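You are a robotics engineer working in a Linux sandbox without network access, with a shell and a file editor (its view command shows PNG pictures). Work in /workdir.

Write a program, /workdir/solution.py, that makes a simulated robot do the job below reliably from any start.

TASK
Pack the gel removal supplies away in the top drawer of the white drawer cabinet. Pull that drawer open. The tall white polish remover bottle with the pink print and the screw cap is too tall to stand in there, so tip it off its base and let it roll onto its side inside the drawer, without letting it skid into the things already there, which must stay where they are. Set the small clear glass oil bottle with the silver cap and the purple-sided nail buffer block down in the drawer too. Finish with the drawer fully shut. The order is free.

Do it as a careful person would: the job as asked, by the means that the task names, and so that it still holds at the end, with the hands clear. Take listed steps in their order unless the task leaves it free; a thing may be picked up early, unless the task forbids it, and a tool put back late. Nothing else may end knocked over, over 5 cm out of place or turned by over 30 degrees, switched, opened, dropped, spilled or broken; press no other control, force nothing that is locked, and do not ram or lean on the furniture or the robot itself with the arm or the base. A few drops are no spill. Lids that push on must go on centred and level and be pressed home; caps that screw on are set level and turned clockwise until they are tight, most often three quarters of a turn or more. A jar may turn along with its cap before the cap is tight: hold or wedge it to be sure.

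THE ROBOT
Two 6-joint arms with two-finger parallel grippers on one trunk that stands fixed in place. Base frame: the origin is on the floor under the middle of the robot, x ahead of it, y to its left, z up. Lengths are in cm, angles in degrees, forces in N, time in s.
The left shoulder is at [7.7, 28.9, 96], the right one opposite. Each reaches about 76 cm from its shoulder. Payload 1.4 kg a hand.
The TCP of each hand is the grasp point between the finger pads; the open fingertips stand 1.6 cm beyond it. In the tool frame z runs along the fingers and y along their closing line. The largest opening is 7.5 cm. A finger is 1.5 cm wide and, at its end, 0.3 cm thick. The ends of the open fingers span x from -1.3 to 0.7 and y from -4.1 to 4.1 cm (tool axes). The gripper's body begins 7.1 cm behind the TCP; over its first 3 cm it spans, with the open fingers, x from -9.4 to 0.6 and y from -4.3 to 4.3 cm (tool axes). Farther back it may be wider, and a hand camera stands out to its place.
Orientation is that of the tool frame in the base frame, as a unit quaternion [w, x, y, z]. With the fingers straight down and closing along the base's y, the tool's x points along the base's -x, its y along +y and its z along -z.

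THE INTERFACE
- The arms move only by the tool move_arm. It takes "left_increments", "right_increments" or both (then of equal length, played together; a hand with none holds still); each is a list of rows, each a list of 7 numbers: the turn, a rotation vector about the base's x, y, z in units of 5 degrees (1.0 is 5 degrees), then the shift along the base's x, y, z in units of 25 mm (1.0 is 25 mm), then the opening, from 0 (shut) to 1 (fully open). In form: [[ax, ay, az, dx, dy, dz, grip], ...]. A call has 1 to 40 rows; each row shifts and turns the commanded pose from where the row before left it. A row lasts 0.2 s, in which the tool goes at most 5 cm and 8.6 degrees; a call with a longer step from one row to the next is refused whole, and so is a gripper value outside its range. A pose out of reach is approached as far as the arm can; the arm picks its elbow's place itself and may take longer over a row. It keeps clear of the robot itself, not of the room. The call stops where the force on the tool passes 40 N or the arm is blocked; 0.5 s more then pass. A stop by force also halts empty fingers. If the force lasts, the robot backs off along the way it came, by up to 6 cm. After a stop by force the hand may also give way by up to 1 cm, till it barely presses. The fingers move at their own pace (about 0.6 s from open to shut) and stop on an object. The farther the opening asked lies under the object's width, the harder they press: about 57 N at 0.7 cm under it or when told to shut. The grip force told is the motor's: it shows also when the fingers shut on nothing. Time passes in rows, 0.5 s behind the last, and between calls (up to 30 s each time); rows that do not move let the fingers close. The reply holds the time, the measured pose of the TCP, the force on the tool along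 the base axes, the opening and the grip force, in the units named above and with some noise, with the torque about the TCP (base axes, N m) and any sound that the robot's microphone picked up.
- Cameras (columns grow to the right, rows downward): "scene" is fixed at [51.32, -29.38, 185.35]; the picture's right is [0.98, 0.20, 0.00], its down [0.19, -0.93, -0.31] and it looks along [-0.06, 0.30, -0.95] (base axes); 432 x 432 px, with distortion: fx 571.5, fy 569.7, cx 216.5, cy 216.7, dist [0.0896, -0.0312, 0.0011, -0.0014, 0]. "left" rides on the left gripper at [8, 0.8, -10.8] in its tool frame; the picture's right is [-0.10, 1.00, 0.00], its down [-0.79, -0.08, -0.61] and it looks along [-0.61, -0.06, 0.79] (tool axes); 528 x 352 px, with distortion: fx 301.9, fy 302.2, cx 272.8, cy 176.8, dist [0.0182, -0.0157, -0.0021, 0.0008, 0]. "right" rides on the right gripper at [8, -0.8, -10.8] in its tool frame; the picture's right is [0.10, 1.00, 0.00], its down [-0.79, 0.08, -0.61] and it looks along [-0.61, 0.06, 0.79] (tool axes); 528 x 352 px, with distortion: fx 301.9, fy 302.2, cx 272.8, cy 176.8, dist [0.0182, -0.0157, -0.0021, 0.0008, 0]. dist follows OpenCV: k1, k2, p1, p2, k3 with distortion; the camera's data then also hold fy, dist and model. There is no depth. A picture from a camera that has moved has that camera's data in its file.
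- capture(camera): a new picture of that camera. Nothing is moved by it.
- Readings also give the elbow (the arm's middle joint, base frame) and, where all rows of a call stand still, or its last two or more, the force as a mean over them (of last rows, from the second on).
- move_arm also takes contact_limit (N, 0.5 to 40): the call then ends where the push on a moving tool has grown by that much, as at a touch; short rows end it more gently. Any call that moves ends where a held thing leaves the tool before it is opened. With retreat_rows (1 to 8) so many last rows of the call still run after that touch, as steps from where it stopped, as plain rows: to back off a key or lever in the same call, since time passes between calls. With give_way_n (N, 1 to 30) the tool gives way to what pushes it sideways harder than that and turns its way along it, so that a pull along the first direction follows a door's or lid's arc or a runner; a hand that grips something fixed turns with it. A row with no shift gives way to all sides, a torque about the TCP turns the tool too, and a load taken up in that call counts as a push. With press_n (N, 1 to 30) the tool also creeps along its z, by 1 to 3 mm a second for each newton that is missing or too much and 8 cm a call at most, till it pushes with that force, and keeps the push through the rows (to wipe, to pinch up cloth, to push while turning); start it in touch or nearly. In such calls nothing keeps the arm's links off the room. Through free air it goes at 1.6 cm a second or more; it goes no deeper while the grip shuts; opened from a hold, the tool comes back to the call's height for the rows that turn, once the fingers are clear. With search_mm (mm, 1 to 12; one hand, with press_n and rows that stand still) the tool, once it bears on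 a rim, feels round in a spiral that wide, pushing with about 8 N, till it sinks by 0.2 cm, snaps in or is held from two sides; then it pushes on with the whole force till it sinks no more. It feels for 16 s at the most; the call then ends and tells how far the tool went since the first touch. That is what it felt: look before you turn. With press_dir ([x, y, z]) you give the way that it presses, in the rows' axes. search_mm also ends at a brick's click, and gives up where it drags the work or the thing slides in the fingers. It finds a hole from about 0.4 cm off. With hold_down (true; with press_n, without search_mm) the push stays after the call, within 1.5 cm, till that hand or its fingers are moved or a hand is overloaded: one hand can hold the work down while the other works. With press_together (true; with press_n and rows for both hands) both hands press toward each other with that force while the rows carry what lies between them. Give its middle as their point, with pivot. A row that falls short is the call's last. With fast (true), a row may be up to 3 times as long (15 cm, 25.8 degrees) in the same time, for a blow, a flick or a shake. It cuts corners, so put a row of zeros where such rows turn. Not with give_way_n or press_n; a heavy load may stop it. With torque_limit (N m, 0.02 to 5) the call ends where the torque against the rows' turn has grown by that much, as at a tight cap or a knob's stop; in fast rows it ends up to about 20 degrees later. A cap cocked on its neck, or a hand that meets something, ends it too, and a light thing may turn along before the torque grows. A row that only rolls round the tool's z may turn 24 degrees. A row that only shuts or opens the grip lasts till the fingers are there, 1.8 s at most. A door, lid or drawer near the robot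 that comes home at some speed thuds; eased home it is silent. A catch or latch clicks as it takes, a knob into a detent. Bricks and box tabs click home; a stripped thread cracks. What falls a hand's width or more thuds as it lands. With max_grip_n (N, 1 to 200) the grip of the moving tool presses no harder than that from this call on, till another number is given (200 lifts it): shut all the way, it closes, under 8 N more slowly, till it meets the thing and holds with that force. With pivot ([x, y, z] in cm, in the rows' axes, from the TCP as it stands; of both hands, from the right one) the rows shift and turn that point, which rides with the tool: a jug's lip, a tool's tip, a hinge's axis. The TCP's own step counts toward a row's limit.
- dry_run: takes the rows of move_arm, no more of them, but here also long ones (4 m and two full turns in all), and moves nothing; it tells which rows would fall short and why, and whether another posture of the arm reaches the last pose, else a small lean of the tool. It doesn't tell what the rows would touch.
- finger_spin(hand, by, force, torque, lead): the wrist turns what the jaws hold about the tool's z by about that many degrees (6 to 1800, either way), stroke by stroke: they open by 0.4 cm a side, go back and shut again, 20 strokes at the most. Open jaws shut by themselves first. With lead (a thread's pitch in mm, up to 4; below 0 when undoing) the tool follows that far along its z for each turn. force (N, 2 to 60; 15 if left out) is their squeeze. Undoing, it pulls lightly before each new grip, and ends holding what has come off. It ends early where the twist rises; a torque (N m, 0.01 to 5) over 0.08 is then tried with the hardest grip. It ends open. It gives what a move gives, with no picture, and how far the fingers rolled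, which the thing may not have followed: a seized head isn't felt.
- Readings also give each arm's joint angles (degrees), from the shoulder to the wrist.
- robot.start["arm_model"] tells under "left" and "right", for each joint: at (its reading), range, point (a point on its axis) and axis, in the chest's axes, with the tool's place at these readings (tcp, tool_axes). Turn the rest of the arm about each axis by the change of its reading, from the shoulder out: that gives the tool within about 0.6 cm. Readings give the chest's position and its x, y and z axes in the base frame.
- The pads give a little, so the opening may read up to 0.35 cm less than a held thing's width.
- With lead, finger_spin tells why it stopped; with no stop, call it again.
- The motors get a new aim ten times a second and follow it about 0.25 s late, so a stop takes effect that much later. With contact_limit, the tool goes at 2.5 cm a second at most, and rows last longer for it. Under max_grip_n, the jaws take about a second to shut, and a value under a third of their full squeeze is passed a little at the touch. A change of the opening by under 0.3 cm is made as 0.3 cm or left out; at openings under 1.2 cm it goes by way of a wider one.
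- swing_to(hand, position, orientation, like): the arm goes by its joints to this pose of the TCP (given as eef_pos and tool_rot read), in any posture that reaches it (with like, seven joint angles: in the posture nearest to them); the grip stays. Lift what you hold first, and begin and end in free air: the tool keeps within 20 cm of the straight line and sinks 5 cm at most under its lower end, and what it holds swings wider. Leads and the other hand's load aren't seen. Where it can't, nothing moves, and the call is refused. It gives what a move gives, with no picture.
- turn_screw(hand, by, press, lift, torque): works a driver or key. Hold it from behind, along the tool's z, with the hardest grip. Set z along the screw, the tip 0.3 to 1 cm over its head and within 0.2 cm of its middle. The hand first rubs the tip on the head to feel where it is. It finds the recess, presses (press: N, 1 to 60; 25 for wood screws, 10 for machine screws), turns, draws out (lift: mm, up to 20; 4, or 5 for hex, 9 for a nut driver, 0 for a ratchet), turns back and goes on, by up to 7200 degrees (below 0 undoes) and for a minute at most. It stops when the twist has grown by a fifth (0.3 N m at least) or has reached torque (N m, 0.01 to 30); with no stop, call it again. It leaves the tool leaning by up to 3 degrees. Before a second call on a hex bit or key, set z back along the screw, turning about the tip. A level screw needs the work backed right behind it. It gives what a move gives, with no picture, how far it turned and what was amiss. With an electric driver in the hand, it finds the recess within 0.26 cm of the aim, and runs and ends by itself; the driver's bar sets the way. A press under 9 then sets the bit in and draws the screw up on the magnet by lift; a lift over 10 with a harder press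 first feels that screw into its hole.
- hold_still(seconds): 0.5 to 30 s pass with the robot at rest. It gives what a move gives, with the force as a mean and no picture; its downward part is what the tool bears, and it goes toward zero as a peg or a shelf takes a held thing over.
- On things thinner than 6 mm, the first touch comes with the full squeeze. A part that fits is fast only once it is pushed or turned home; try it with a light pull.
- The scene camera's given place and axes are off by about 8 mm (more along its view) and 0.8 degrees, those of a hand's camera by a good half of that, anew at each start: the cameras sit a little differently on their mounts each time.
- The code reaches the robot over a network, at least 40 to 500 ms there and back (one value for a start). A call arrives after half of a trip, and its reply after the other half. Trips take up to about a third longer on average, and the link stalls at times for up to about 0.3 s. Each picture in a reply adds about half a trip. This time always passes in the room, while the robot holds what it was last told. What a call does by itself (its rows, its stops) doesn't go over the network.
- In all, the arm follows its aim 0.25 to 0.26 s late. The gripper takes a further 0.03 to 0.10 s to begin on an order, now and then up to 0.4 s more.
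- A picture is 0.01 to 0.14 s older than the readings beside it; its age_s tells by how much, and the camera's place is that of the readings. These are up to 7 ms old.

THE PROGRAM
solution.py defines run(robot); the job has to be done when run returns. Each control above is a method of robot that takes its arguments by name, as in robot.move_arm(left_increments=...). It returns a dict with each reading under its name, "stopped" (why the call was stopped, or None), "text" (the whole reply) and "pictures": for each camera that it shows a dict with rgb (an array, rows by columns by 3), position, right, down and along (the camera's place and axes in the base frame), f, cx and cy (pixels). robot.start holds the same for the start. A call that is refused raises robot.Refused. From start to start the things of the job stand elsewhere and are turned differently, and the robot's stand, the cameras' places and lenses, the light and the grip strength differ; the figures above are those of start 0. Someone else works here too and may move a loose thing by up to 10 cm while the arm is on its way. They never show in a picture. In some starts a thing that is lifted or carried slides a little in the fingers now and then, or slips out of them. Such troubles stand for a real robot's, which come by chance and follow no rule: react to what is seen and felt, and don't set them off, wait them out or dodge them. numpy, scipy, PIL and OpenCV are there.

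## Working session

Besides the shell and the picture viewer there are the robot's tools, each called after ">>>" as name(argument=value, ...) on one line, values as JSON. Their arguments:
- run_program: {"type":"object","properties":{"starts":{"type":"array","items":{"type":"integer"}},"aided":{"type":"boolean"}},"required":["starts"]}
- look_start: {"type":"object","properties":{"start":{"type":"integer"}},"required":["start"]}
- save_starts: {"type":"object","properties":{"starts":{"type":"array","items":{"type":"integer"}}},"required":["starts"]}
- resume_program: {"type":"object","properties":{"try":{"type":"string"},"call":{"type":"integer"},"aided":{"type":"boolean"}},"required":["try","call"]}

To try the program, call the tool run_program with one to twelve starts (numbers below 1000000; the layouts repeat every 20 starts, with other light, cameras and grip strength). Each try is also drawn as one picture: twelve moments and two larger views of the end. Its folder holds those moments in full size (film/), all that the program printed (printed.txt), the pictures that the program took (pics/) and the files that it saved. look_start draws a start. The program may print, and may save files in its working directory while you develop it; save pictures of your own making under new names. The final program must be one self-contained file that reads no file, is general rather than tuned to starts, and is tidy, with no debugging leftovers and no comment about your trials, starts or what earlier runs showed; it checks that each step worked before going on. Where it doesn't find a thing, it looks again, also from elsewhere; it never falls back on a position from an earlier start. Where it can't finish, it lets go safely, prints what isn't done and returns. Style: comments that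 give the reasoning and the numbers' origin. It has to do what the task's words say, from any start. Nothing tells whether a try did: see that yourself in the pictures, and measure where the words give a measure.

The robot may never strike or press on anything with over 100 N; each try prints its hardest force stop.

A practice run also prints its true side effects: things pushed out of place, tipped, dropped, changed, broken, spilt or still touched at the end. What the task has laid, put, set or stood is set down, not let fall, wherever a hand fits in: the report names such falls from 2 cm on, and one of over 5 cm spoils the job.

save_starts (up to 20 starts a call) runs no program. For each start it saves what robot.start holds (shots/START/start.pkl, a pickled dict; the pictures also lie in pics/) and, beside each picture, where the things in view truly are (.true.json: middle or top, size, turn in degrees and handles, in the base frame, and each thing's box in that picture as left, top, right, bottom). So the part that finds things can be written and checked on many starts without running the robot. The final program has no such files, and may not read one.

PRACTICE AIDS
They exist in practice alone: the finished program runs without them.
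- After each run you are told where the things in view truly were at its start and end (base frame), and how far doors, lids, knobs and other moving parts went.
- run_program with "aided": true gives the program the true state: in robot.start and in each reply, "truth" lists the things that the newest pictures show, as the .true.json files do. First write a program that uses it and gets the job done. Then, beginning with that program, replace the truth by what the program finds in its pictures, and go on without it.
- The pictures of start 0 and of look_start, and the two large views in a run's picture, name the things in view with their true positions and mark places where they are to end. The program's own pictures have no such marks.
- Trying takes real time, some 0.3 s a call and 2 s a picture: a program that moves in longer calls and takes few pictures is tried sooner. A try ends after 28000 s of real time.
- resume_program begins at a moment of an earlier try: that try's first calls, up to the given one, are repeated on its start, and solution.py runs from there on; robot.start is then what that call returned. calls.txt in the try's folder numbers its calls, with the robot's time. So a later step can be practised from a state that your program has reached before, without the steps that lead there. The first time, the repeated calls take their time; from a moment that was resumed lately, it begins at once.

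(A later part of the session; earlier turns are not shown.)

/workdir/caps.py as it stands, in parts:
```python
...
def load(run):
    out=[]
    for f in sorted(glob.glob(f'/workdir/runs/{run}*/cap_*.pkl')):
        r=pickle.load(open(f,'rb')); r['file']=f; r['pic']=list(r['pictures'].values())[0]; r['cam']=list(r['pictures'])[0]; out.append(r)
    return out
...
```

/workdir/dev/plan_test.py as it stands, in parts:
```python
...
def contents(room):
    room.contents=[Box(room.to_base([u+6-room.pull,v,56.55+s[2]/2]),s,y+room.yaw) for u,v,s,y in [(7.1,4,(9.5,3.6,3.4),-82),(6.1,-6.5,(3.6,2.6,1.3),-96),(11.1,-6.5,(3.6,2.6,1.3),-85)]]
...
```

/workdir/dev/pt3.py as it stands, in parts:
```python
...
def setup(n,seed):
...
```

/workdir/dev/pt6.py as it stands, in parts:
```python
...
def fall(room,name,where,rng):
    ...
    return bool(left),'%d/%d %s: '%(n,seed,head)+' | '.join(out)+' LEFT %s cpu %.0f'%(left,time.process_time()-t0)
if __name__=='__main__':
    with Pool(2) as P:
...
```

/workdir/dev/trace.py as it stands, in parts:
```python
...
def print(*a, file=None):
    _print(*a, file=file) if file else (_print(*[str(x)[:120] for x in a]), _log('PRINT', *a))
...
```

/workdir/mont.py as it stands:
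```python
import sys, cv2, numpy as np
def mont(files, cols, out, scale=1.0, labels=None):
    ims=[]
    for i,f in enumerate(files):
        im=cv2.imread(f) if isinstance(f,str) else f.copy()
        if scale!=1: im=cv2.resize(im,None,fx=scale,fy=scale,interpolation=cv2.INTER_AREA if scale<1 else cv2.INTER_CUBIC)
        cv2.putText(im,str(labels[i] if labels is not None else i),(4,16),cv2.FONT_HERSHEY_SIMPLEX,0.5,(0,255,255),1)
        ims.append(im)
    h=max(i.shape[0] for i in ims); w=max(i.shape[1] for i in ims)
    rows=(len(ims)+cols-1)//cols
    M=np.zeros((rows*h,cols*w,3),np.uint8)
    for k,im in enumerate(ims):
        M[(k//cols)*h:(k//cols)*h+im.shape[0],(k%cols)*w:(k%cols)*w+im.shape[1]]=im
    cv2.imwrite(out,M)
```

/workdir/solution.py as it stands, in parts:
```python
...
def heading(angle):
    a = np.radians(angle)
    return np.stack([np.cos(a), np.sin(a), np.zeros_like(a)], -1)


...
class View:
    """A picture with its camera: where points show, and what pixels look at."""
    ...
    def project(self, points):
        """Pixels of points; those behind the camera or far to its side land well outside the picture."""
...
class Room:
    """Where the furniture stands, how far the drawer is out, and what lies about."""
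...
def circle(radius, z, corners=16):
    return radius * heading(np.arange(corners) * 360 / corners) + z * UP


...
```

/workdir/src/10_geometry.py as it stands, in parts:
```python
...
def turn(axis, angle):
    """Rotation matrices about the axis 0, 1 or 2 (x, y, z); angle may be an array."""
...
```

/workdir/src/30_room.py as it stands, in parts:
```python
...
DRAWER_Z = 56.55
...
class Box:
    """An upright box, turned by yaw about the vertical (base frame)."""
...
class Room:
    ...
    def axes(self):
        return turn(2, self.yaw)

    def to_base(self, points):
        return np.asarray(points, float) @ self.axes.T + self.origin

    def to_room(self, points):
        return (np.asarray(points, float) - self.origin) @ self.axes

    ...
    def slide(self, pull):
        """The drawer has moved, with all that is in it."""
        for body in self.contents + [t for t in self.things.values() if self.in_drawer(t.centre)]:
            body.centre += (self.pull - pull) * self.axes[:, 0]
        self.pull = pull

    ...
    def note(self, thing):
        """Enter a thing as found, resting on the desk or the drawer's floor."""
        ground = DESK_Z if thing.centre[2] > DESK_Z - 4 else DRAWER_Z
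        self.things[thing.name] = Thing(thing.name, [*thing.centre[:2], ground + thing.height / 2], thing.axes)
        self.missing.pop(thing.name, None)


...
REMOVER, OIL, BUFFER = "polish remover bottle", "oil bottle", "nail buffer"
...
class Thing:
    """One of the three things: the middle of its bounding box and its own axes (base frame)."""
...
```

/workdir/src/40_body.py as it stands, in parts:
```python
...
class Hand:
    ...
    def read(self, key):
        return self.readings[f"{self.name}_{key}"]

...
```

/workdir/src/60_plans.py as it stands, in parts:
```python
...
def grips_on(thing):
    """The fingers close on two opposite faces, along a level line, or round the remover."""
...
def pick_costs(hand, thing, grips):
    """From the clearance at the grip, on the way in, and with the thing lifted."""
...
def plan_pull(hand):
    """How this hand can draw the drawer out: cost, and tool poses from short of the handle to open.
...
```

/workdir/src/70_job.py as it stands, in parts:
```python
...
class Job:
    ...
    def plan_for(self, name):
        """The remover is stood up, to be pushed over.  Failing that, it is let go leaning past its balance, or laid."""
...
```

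```bash
cd /workdir/dev && cat > pt8.py <<'E'
# offline: lying/standing oil fallen in the drawer; is there a pick, is there a plan?
src=open('pt6.py').read(); exec(src[:src.index('def one')])
def one(seed):
    n=seed%20; j,rng=setup(n,seed); room=j.room; t0=time.process_time()
    c,p,R=min([plan_pull(h) for h in j.hands],key=lambda x:x[0]); room.slide(-room.to_room(p[-1])[0]-.5)
    for u,v,a,b in (17.3,-6.3,4.4,3.4),(13.4,3.9,4.2,10.3),(12.3,-6.3,3.4,4.3):
        room.contents.append(Box(room.to_base([u-room.pull,v,DRAWER_Z+1.75]),(a,b,3.5),room.yaw))
    j.opened=True
    room.note(Thing(REMOVER,room.to_base([30.3-room.pull,rng.uniform(2,11),DRAWER_Z]),room.axes@turn(1,90))); j.set_down.add(REMOVER)
    room.things.pop(BUFFER,None)
    head=fall(room,OIL,'drawer',rng); t=room.things[OIL]
    for lee in 0,.5,1,1.5:
        room.leeway=lee
        picks=sum(np.isfinite(pick_costs(h,t,grips_on(t))).sum() for h in j.hands)
        c=j.plan_for(OIL)
        if c.hand: break
    return ('ok' if c.hand else 'noplace' if picks else 'nopick', t.lying), '%d %s picks %d cost %.1f cpu %.0f'%(seed,head,picks,c.cost,time.process_time()-t0)
if __name__=='__main__':
    import collections
    C=collections.Counter()
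    with Pool(2) as P:
        for k,r in P.imap(one,eval(sys.argv[1])):
            C[k]+=1
            if k[0]!='ok': print(k[0],r,flush=True)
    print(C)
E
timeout 560 python pt8.py "range(60)"
```

```text
Traceback (most recent call last):
  File "/workdir/dev/pt8.py", line 2, in <module>
    src=open('pt6.py').read(); exec(src[:src.index('def one')])
                               ~~~~^^^^^^^^^^^^^^^^^^^^^^^^^^^^
  File "<string>", line 4
    src=open('dev/pt3.py').read(); exec(src[src.index('import json'):src.index('
                                                                               ^
SyntaxError: unterminated string literal (detected at line 4)
```

```bash
cd /workdir/dev && sed -i "2s/.*/src=open('pt6.py').read(); exec(src[:src.index('def one(a)')])/" pt8.py && timeout 560 python pt8.py "range(60)"
```

```text
nopick 5 oil at [-0.5  4.1] yaw 243 picks 0 cost inf cpu 2
nopick 6 oil at [-14.1  -0.2] yaw 301 lying picks 0 cost inf cpu 2
nopick 8 oil at [-14.2  -4.7] yaw 319 lying picks 0 cost inf cpu 2
nopick 10 oil at [-2.5 -7.2] yaw 233 lying picks 0 cost inf cpu 2
nopick 11 oil at [-8.6  1.1] yaw 78 picks 0 cost inf cpu 2
nopick 12 oil at [-6.2 11.2] yaw 166 lying picks 0 cost inf cpu 2
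nopick 13 oil at [-3.9 10.2] yaw 271 lying picks 0 cost inf cpu 2
nopick 14 oil at [-11.1  11.9] yaw 260 picks 0 cost inf cpu 2
nopick 17 oil at [-6.4 -2.4] yaw 280 lying picks 0 cost inf cpu 2
nopick 18 oil at [-17.8   6. ] yaw 94 lying picks 0 cost inf cpu 2
nopick 23 oil at [-5.1  9.4] yaw 114 picks 0 cost inf cpu 2
noplace 24 oil at [-10.6  -0.1] yaw 237 lying picks 5 cost inf cpu 3
nopick 25 oil at [-16.7   2.3] yaw 267 lying picks 0 cost inf cpu 2
nopick 27 oil at [-11.9  10. ] yaw 250 lying picks 0 cost inf cpu 2
nopick 28 oil at [-6.9  9.9] yaw 51 picks 0 cost inf cpu 2
noplace 29 oil at [-9.3 -7.2] yaw 233 lying picks 5 cost inf cpu 3
nopick 30 oil at [-3.6  5.2] yaw 344 lying picks 0 cost inf cpu 2
noplace 32 oil at [-7.8 -6.5] yaw 100 lying picks 2 cost inf cpu 2
nopick 35 oil at [-3.6 -7.5] yaw 85 lying picks 0 cost inf cpu 2
noplace 36 oil at [-5.2 -0.2] yaw 225 lying picks 1 cost inf cpu 2
nopick 44 oil at [-3.3  9.1] yaw 353 picks 0 cost inf cpu 2
nopick 45 oil at [-13.1  -7.1] yaw 66 lying picks 0 cost inf cpu 2
nopick 46 oil at [-15.1  10.6] yaw 242 picks 0 cost inf cpu 2
nopick 47 oil at [-18.8  10.7] yaw 349 lying picks 0 cost inf cpu 2
nopick 49 oil at [-7.5 -3.2] yaw 241 lying picks 0 cost inf cpu 2
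noplace 54 oil at [-7.9  8.4] yaw 19 lying picks 2 cost inf cpu 2
nopick 56 oil at [-1.3 -5.3] yaw 45 lying picks 0 cost inf cpu 2
nopick 57 oil at [-1.4 -4.9] yaw 253 lying picks 0 cost inf cpu 2
nopick 59 oil at [-2.6  0.1] yaw 264 lying picks 0 cost inf cpu 2
Counter({('ok', np.True_): 17, ('nopick', np.True_): 17, ('ok', np.False_): 14, ('nopick', np.False_): 7, ('noplace', np.True_): 5})
```

```bash
cd /workdir && cat > dev/stay.py <<'E'
# shift of the drawer's earlier contents between the first and last film frames with the drawer open (scene camera)
import glob, json, sys, re, cv2, numpy as np
sys.path.insert(0,'/workdir')
from solution import *
D={0:(83.5,-18),1:(83.5,-18),2:(83.5,-13),3:(78.5,-8),4:(83.5,-13),5:(83.5,-8),6:(83.5,-13),7:(83.5,-8),8:(83.5,-13),9:(83.5,-8),10:(83.5,-18),11:(88.5,-28),12:(83.5,-18),13:(83.5,-8),14:(83.5,-8),15:(68.2,42.8),16:(83.5,-8),17:(83.5,-18),18:(83.5,-18),19:(83.5,-18)}
PULL=[36.3,36.1,36.7,31.3,36.7,36.8,36.1,35.9,35.3,34.8,36.2,36.5,35.5,35.6,35.5,35.3,36.7,36.3,35.8,36.7]
for n in range(20):
    r=glob.glob('runs/06[12]_start%d'%(1000+n))[0]
    F=[cv2.imread(f) for f in sorted(glob.glob(r+'/film/*.png'))]
    c=json.load(open(r+'/pics/000_scene.json')); c['rgb']=F[0]; v=View(c)
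    yaw=45 if n==15 else 0
    room=Room(np.array(D[n])-17.74*heading(float(yaw))[:2],yaw)
    out=[]
    for name,u,w,half in ('brush',13.4,3.9,22),('white',17.3,-6.3,12),('pink',12.3,-6.3,12):
        P=room.to_base([u-PULL[n],w,DRAWER_Z+1.5]); x,y=v.project(P).round().astype(int)
        cm=np.linalg.norm(P-v.eye)/v.focal[0]
        crops=[f[max(y-half-10,0):y+half+10,max(x-half-10,0):x+half+10] for f in F]
        if min(crops[0].shape[:2])<2*half+20: out.append(name+' off'); continue
        shut=[cv2.matchTemplate(k,crops[0][10:-10,10:-10],cv2.TM_CCOEFF_NORMED).max() for k in crops]
        best=None
        for a in range(1,11):
            for b in range(10,a,-1):
                if shut[a]>.8 or shut[b]>.8: continue
                m=cv2.matchTemplate(crops[b],crops[a][10:-10,10:-10],cv2.TM_CCOEFF_NORMED)
                if m.max()>.93 and (best is None or b-a>best[1]-best[0]):
                    best=(a,b,np.linalg.norm(np.array(np.unravel_index(m.argmax(),m.shape))-10)*cm)
        out.append('%s frames %d-%d %.1f cm'%(name,*best) if best else name+' hidden')
    print(1000+n,' | '.join(out))
E
python dev/stay.py; md5sum solution.py runs/062_start1019/solution.py
```

```text
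1000 brush hidden | white hidden | pink hidden
1001 brush frames 1-9 0.3 cm | white frames 1-9 0.3 cm | pink frames 1-9 0.3 cm
1002 brush hidden | white hidden | pink hidden
1003 brush hidden | white hidden | pink hidden
1004 brush frames 1-10 0.2 cm | white hidden | pink frames 5-10 3.4 cm
1005 brush frames 3-10 0.0 cm | white hidden | pink hidden
1006 brush hidden | white hidden | pink hidden
1007 brush hidden | white hidden | pink hidden
1008 brush hidden | white hidden | pink hidden
1009 brush hidden | white hidden | pink hidden
1010 brush hidden | white frames 2-10 4.4 cm | pink frames 2-10 4.0 cm
1011 brush frames 3-10 0.0 cm | white off | pink off
1012 brush hidden | white hidden | pink hidden
1013 brush hidden | white hidden | pink hidden
1014 brush hidden | white hidden | pink hidden
1015 brush frames 2-10 0.0 cm | white frames 4-10 0.0 cm | pink frames 4-10 0.0 cm
1016 brush hidden | white hidden | pink hidden
1017 brush hidden | white hidden | pink hidden
1018 brush hidden | white hidden | pink hidden
1019 brush hidden | white hidden | pink hidden
603127dcd16176478f6bc1b2d07db6f8  solution.py
603127dcd16176478f6bc1b2d07db6f8  runs/062_start1019/solution.py
```

```bash
cd /workdir && python - <<'E'
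import glob, json, sys, cv2, numpy as np
sys.path.insert(0,'/workdir')
from solution import *
from mont import mont
ims=[];lab=[]
for n,D,pull,fr in (10,(83.5,-18),36.2,(2,3,10)),(4,(83.5,-13),36.7,(2,5,10)):
    r=glob.glob('runs/06[12]_start%d'%(1000+n))[0]
    fs=sorted(glob.glob(r+'/film/*.png')); F=[cv2.imread(f) for f in fs]
    c=json.load(open(r+'/pics/000_scene.json')); c['rgb']=F[0]; v=View(c); print(F[0].shape, cv2.imread(r+'/pics/000_scene.png').shape)
    room=Room(np.array(D)-(17.74,0),0)
    for k in fr:
        im=F[k].copy()
        for u,w in (13.4,3.9),(17.3,-6.3),(12.3,-6.3):
            x,y=v.project(room.to_base([u-pull,w,DRAWER_Z+1.5])).round().astype(int); cv2.circle(im,(x,y),2,(0,0,255),-1)
        ims.append(im); lab.append('%d %s'%(1000+n,fs[k].split('/')[-1]))
mont(ims,3,'view/stay.png',1.0,lab)
E
```

```text
(400, 640, 3) (432, 432, 3)
(400, 640, 3) (432, 432, 3)
```

View /workdir/view/stay.png

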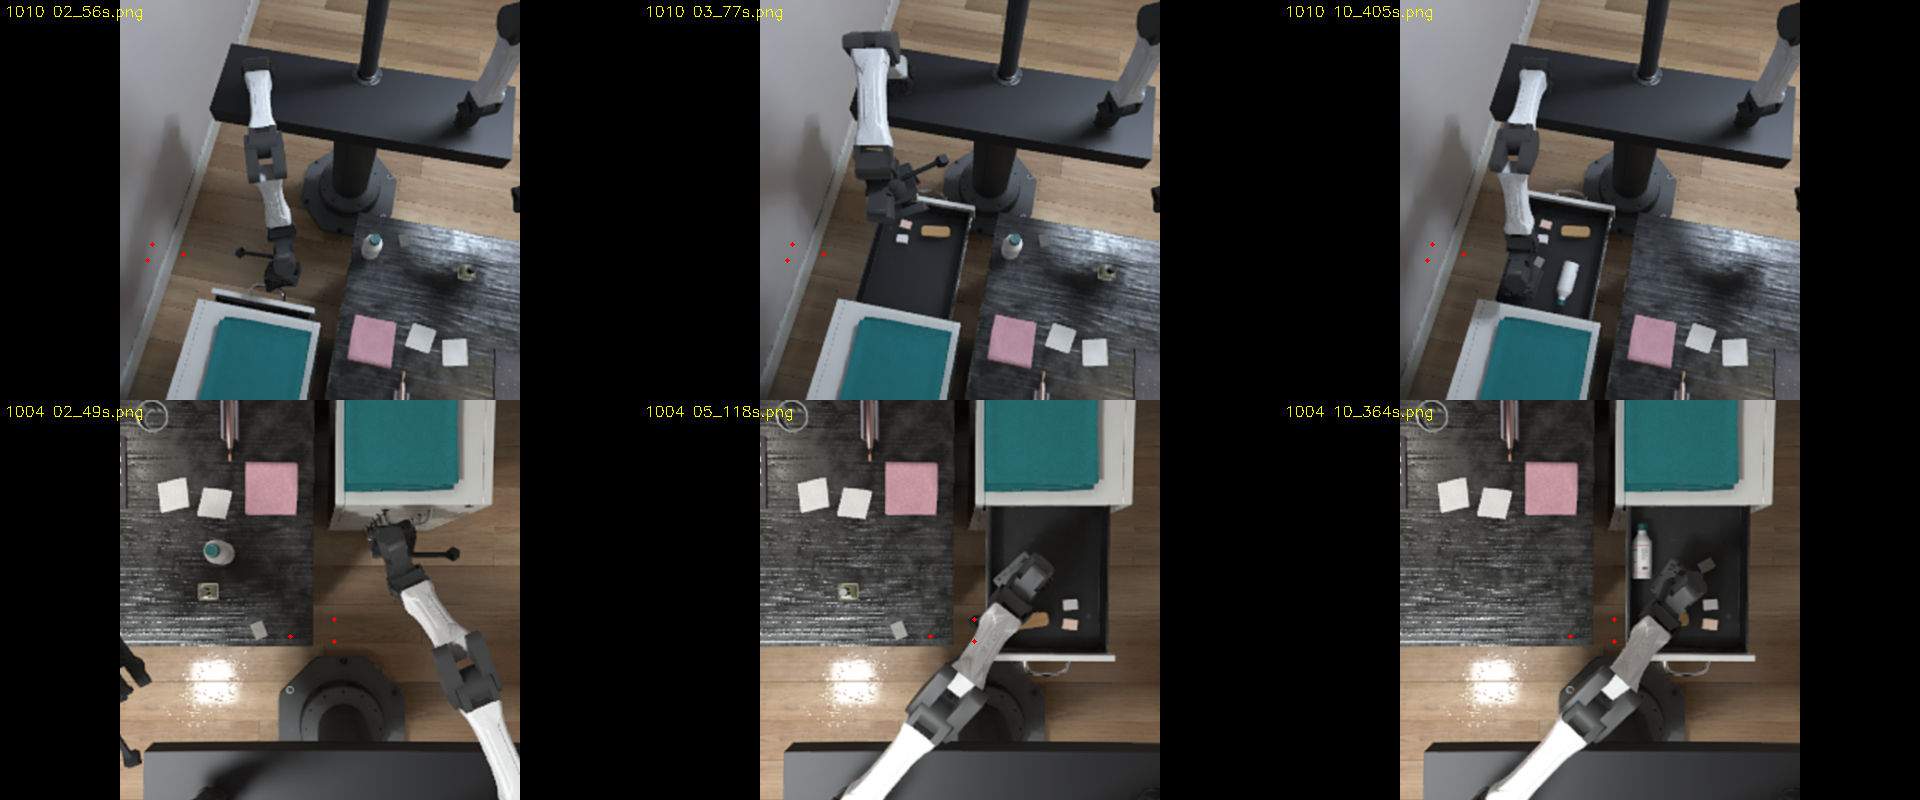

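```bash
cd /workdir && sed -i "s|F=\[cv2.imread(f) for f in|F=[cv2.resize(cv2.imread(f)[:,120:520],(432,432),interpolation=cv2.INTER_CUBIC) for f in|; s/-6.3,12),('pink',12.3,-6.3,12)/-6.3,10),('pink',12.3,-6.3,10)/; s/m.max()>.93/m.max()>.9/" dev/stay.py && python dev/stay.py
```

```text
1000 brush frames 3-9 0.0 cm | white frames 3-10 0.0 cm | pink frames 3-10 0.0 cm
1001 brush frames 3-9 0.0 cm | white frames 3-10 0.3 cm | pink frames 3-10 0.3 cm
1002 brush frames 3-9 0.0 cm | white frames 3-10 0.0 cm | pink frames 3-10 0.0 cm
1003 brush frames 3-10 0.0 cm | white frames 3-10 0.0 cm | pink frames 3-10 0.0 cm
1004 brush frames 3-9 0.0 cm | white frames 4-10 0.0 cm | pink frames 4-10 0.0 cm
1005 brush frames 3-10 0.2 cm | white frames 3-10 0.0 cm | pink frames 3-10 0.0 cm
1006 brush frames 3-10 0.0 cm | white frames 3-10 0.0 cm | pink frames 3-10 0.2 cm
1007 brush frames 3-7 0.2 cm | white frames 3-9 0.0 cm | pink frames 3-9 0.0 cm
1008 brush frames 4-10 0.0 cm | white hidden | pink frames 3-10 0.0 cm
1009 brush frames 4-10 1.8 cm | white frames 4-10 1.8 cm | pink frames 4-10 1.8 cm
1010 brush frames 3-10 0.0 cm | white frames 3-10 0.6 cm | pink frames 3-9 0.0 cm
1011 brush frames 3-10 0.0 cm | white frames 3-10 0.0 cm | pink frames 3-10 0.0 cm
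1012 brush frames 4-10 0.0 cm | white frames 4-10 0.0 cm | pink frames 4-10 0.0 cm
1013 brush frames 3-10 0.2 cm | white frames 4-10 0.0 cm | pink frames 3-10 0.0 cm
1014 brush frames 3-10 2.0 cm | white frames 3-10 2.0 cm | pink frames 3-10 2.0 cm
1015 brush frames 2-10 1.1 cm | white frames 4-10 0.0 cm | pink frames 4-10 0.0 cm
1016 brush frames 3-10 0.0 cm | white frames 2-10 1.4 cm | pink frames 4-9 0.0 cm
1017 brush frames 3-10 0.0 cm | white frames 3-9 0.0 cm | pink frames 3-9 0.0 cm
1018 brush frames 4-10 0.3 cm | white frames 4-10 0.0 cm | pink frames 4-10 0.0 cm
1019 brush frames 3-10 0.2 cm | white frames 3-10 0.0 cm | pink hidden
```

```bash
cd /workdir && cat > dev/stay2.py <<'E'
src=open('dev/stay.py').read(); exec(src[:src.index('for n in range(20)')])
for n in 9,10,14,15,16:
    r=glob.glob('runs/06[12]_start%d'%(1000+n))[0]
    F=[cv2.resize(cv2.imread(f)[:,120:520],(432,432),interpolation=cv2.INTER_CUBIC) for f in sorted(glob.glob(r+'/film/*.png'))]
    c=json.load(open(r+'/pics/000_scene.json')); c['rgb']=F[0]; v=View(c); yaw=45 if n==15 else 0
    room=Room(np.array(D[n])-17.74*heading(float(yaw))[:2],yaw); print(1000+n)
    for name,u,w,z,half in ('brush',13.4,3.9,58,22),('white',17.3,-6.3,58,10),('pink',12.3,-6.3,58,10),('frontL',5,15,65.8,12),('frontR',5,-15,65.8,12):
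        P=room.to_base([u-PULL[n],w,z]); x,y=v.project(P).round().astype(int); cm=np.linalg.norm(P-v.eye)/v.focal[0]
        crops=[f[max(y-half-10,0):y+half+10,max(x-half-10,0):x+half+10] for f in F]
        if min(crops[0].shape[:2])<2*half+20: continue
        M=lambda a,b: cv2.matchTemplate(crops[b],crops[a][10:-10,10:-10],cv2.TM_CCOEFF_NORMED)
        a=max(range(4,9),key=lambda a:sum(M(a,b).max()>.9 for b in range(2,11)))
        print('  %-7s'%name,' '.join('%d:%s'%(b,'%.1f'%(np.linalg.norm(np.array(np.unravel_index(M(a,b).argmax(),M(a,b).shape))-10)*cm) if M(a,b).max()>.9 else ' - ') for b in range(2,11)))
E
python dev/stay2.py
```

```text
1009
  brush   2: -  3: -  4:0.0 5:1.8 6:1.8 7: -  8: -  9:1.8 10:1.8
  white   2: -  3: -  4:0.0 5:1.8 6:1.8 7:1.8 8:1.8 9:1.8 10:1.8
  pink    2: -  3: -  4:0.0 5:1.8 6:1.8 7:1.8 8:1.8 9:1.8 10:1.8
  frontL  2: -  3: -  4:0.0 5:1.7 6:1.7 7:1.7 8: -  9:1.7 10:1.7
  frontR  2: -  3: -  4:0.0 5:1.8 6:1.8 7:1.8 8:1.8 9:1.8 10:1.8
1010
  brush   2: -  3:0.0 4:0.0 5: -  6: -  7:0.0 8:0.0 9:0.0 10:0.0
  white   2: -  3:0.0 4:0.0 5:0.4 6:0.0 7:0.0 8:0.0 9:0.0 10:0.6
  pink    2: -  3:0.0 4:0.0 5: -  6:0.0 7:0.0 8:0.0 9:0.0 10: - 
  frontL  2: -  3:0.0 4:0.0 5:0.0 6:0.0 7:0.0 8:0.0 9:0.0 10:0.0
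  frontR  2: -  3: -  4:0.0 5:0.0 6:0.0 7:0.0 8:0.0 9:0.0 10: - 
1014
  brush   2: -  3:2.0 4:0.0 5:0.0 6: -  7: -  8: -  9:0.0 10:0.0
  white   2: -  3:2.0 4:0.0 5:0.0 6:0.0 7:0.0 8: -  9:0.0 10:0.0
  pink    2: -  3:2.0 4:0.0 5:0.0 6:0.0 7: -  8: -  9:0.0 10:0.0
  frontL  2: -  3:1.8 4:0.0 5:0.0 6: -  7:0.0 8:0.0 9:0.0 10:0.0
  frontR  2: -  3:1.9 4:0.0 5:0.0 6:0.0 7:0.0 8:0.0 9:0.0 10:0.0
1015
  brush   2: -  3: -  4:0.0 5:0.0 6:0.0 7: -  8: -  9: -  10: - 
  white   2: -  3: -  4:0.0 5:0.0 6:0.0 7:0.0 8:0.0 9:0.0 10:0.0
  pink    2: -  3: -  4:0.0 5:0.0 6:0.0 7:0.0 8:0.0 9:0.0 10:0.0
  frontL  2: -  3:2.3 4:0.0 5:1.0 6:1.0 7:1.0 8:1.0 9:1.4 10:1.4
  frontR  2: -  3: -  4:0.0 5:0.0 6:0.0 7:0.0 8:0.0 9:0.0 10:0.0
1016
  brush   2: -  3:0.0 4:0.0 5: -  6: -  7:0.0 8:0.0 9:0.7 10:0.3
  white   2: -  3: -  4:0.0 5:0.0 6:2.3 7:1.0 8:0.0 9:1.0 10: - 
  pink    2: -  3: -  4:0.0 5:0.0 6: -  7:0.0 8:0.0 9:0.0 10: - 
  frontL  2: -  3:0.0 4:0.0 5: -  6:0.0 7:0.0 8:0.0 9:0.0 10:0.0
  frontR  2: -  3: -  4:0.0 5:0.0 6:0.0 7:0.0 8:0.0 9:0.0 10: - 
```

```bash
cd /workdir && cat > dev/stay3.py <<'E'
src=open('dev/stay.py').read(); exec(src[:src.index('for n in range(20)')])
from mont import mont
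ims=[];lab=[]
for n in 15,16:
    r=glob.glob('runs/06[12]_start%d'%(1000+n))[0]
    F=[cv2.resize(cv2.imread(f)[:,120:520],(432,432),interpolation=cv2.INTER_CUBIC) for f in sorted(glob.glob(r+'/film/*.png'))]
    c=json.load(open(r+'/pics/000_scene.json')); c['rgb']=F[0]; v=View(c); yaw=45 if n==15 else 0
    room=Room(np.array(D[n])-17.74*heading(float(yaw))[:2],yaw)
    x,y=v.project(room.to_base([15-PULL[n],0,58])).round().astype(int)
    for b in 4,6,7,8,9,10:
        im=cv2.resize(cv2.getRectSubPix(F[b],(120,120),(int(x),int(y))),None,fx=2,fy=2,interpolation=cv2.INTER_CUBIC)
        im[::40,:,2]=160; im[:,::40,2]=160
        ims.append(im); lab.append('%d f%d'%(1000+n,b))
mont(ims,6,'view/stay.png',1.0,lab)
E
python dev/stay3.py
```

```text
(no output)
```

View /workdir/view/stay.png

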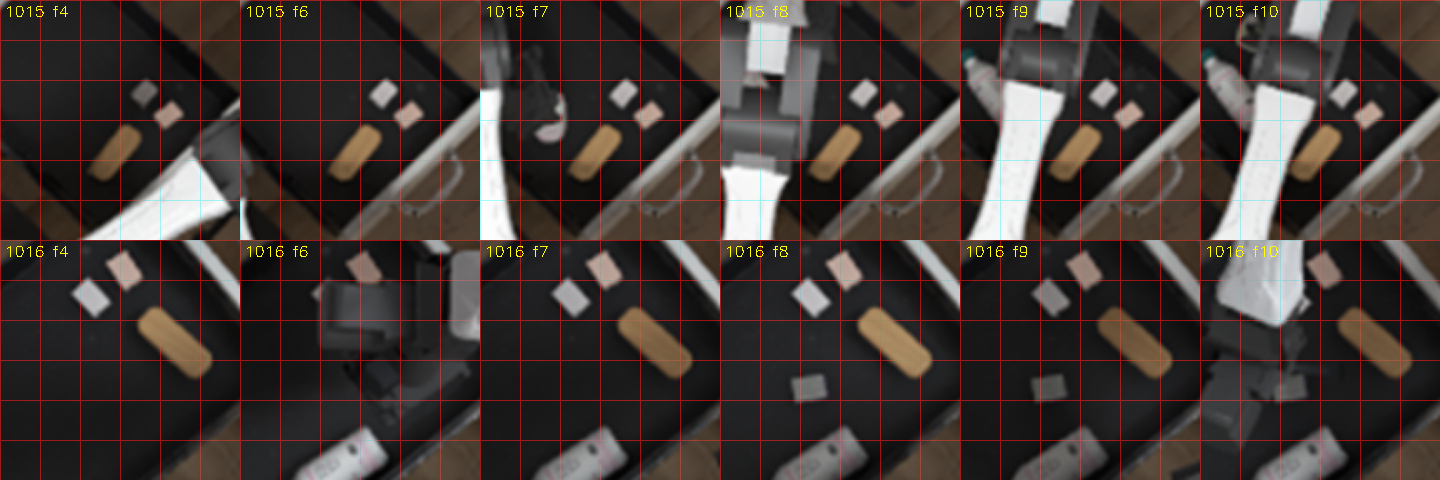

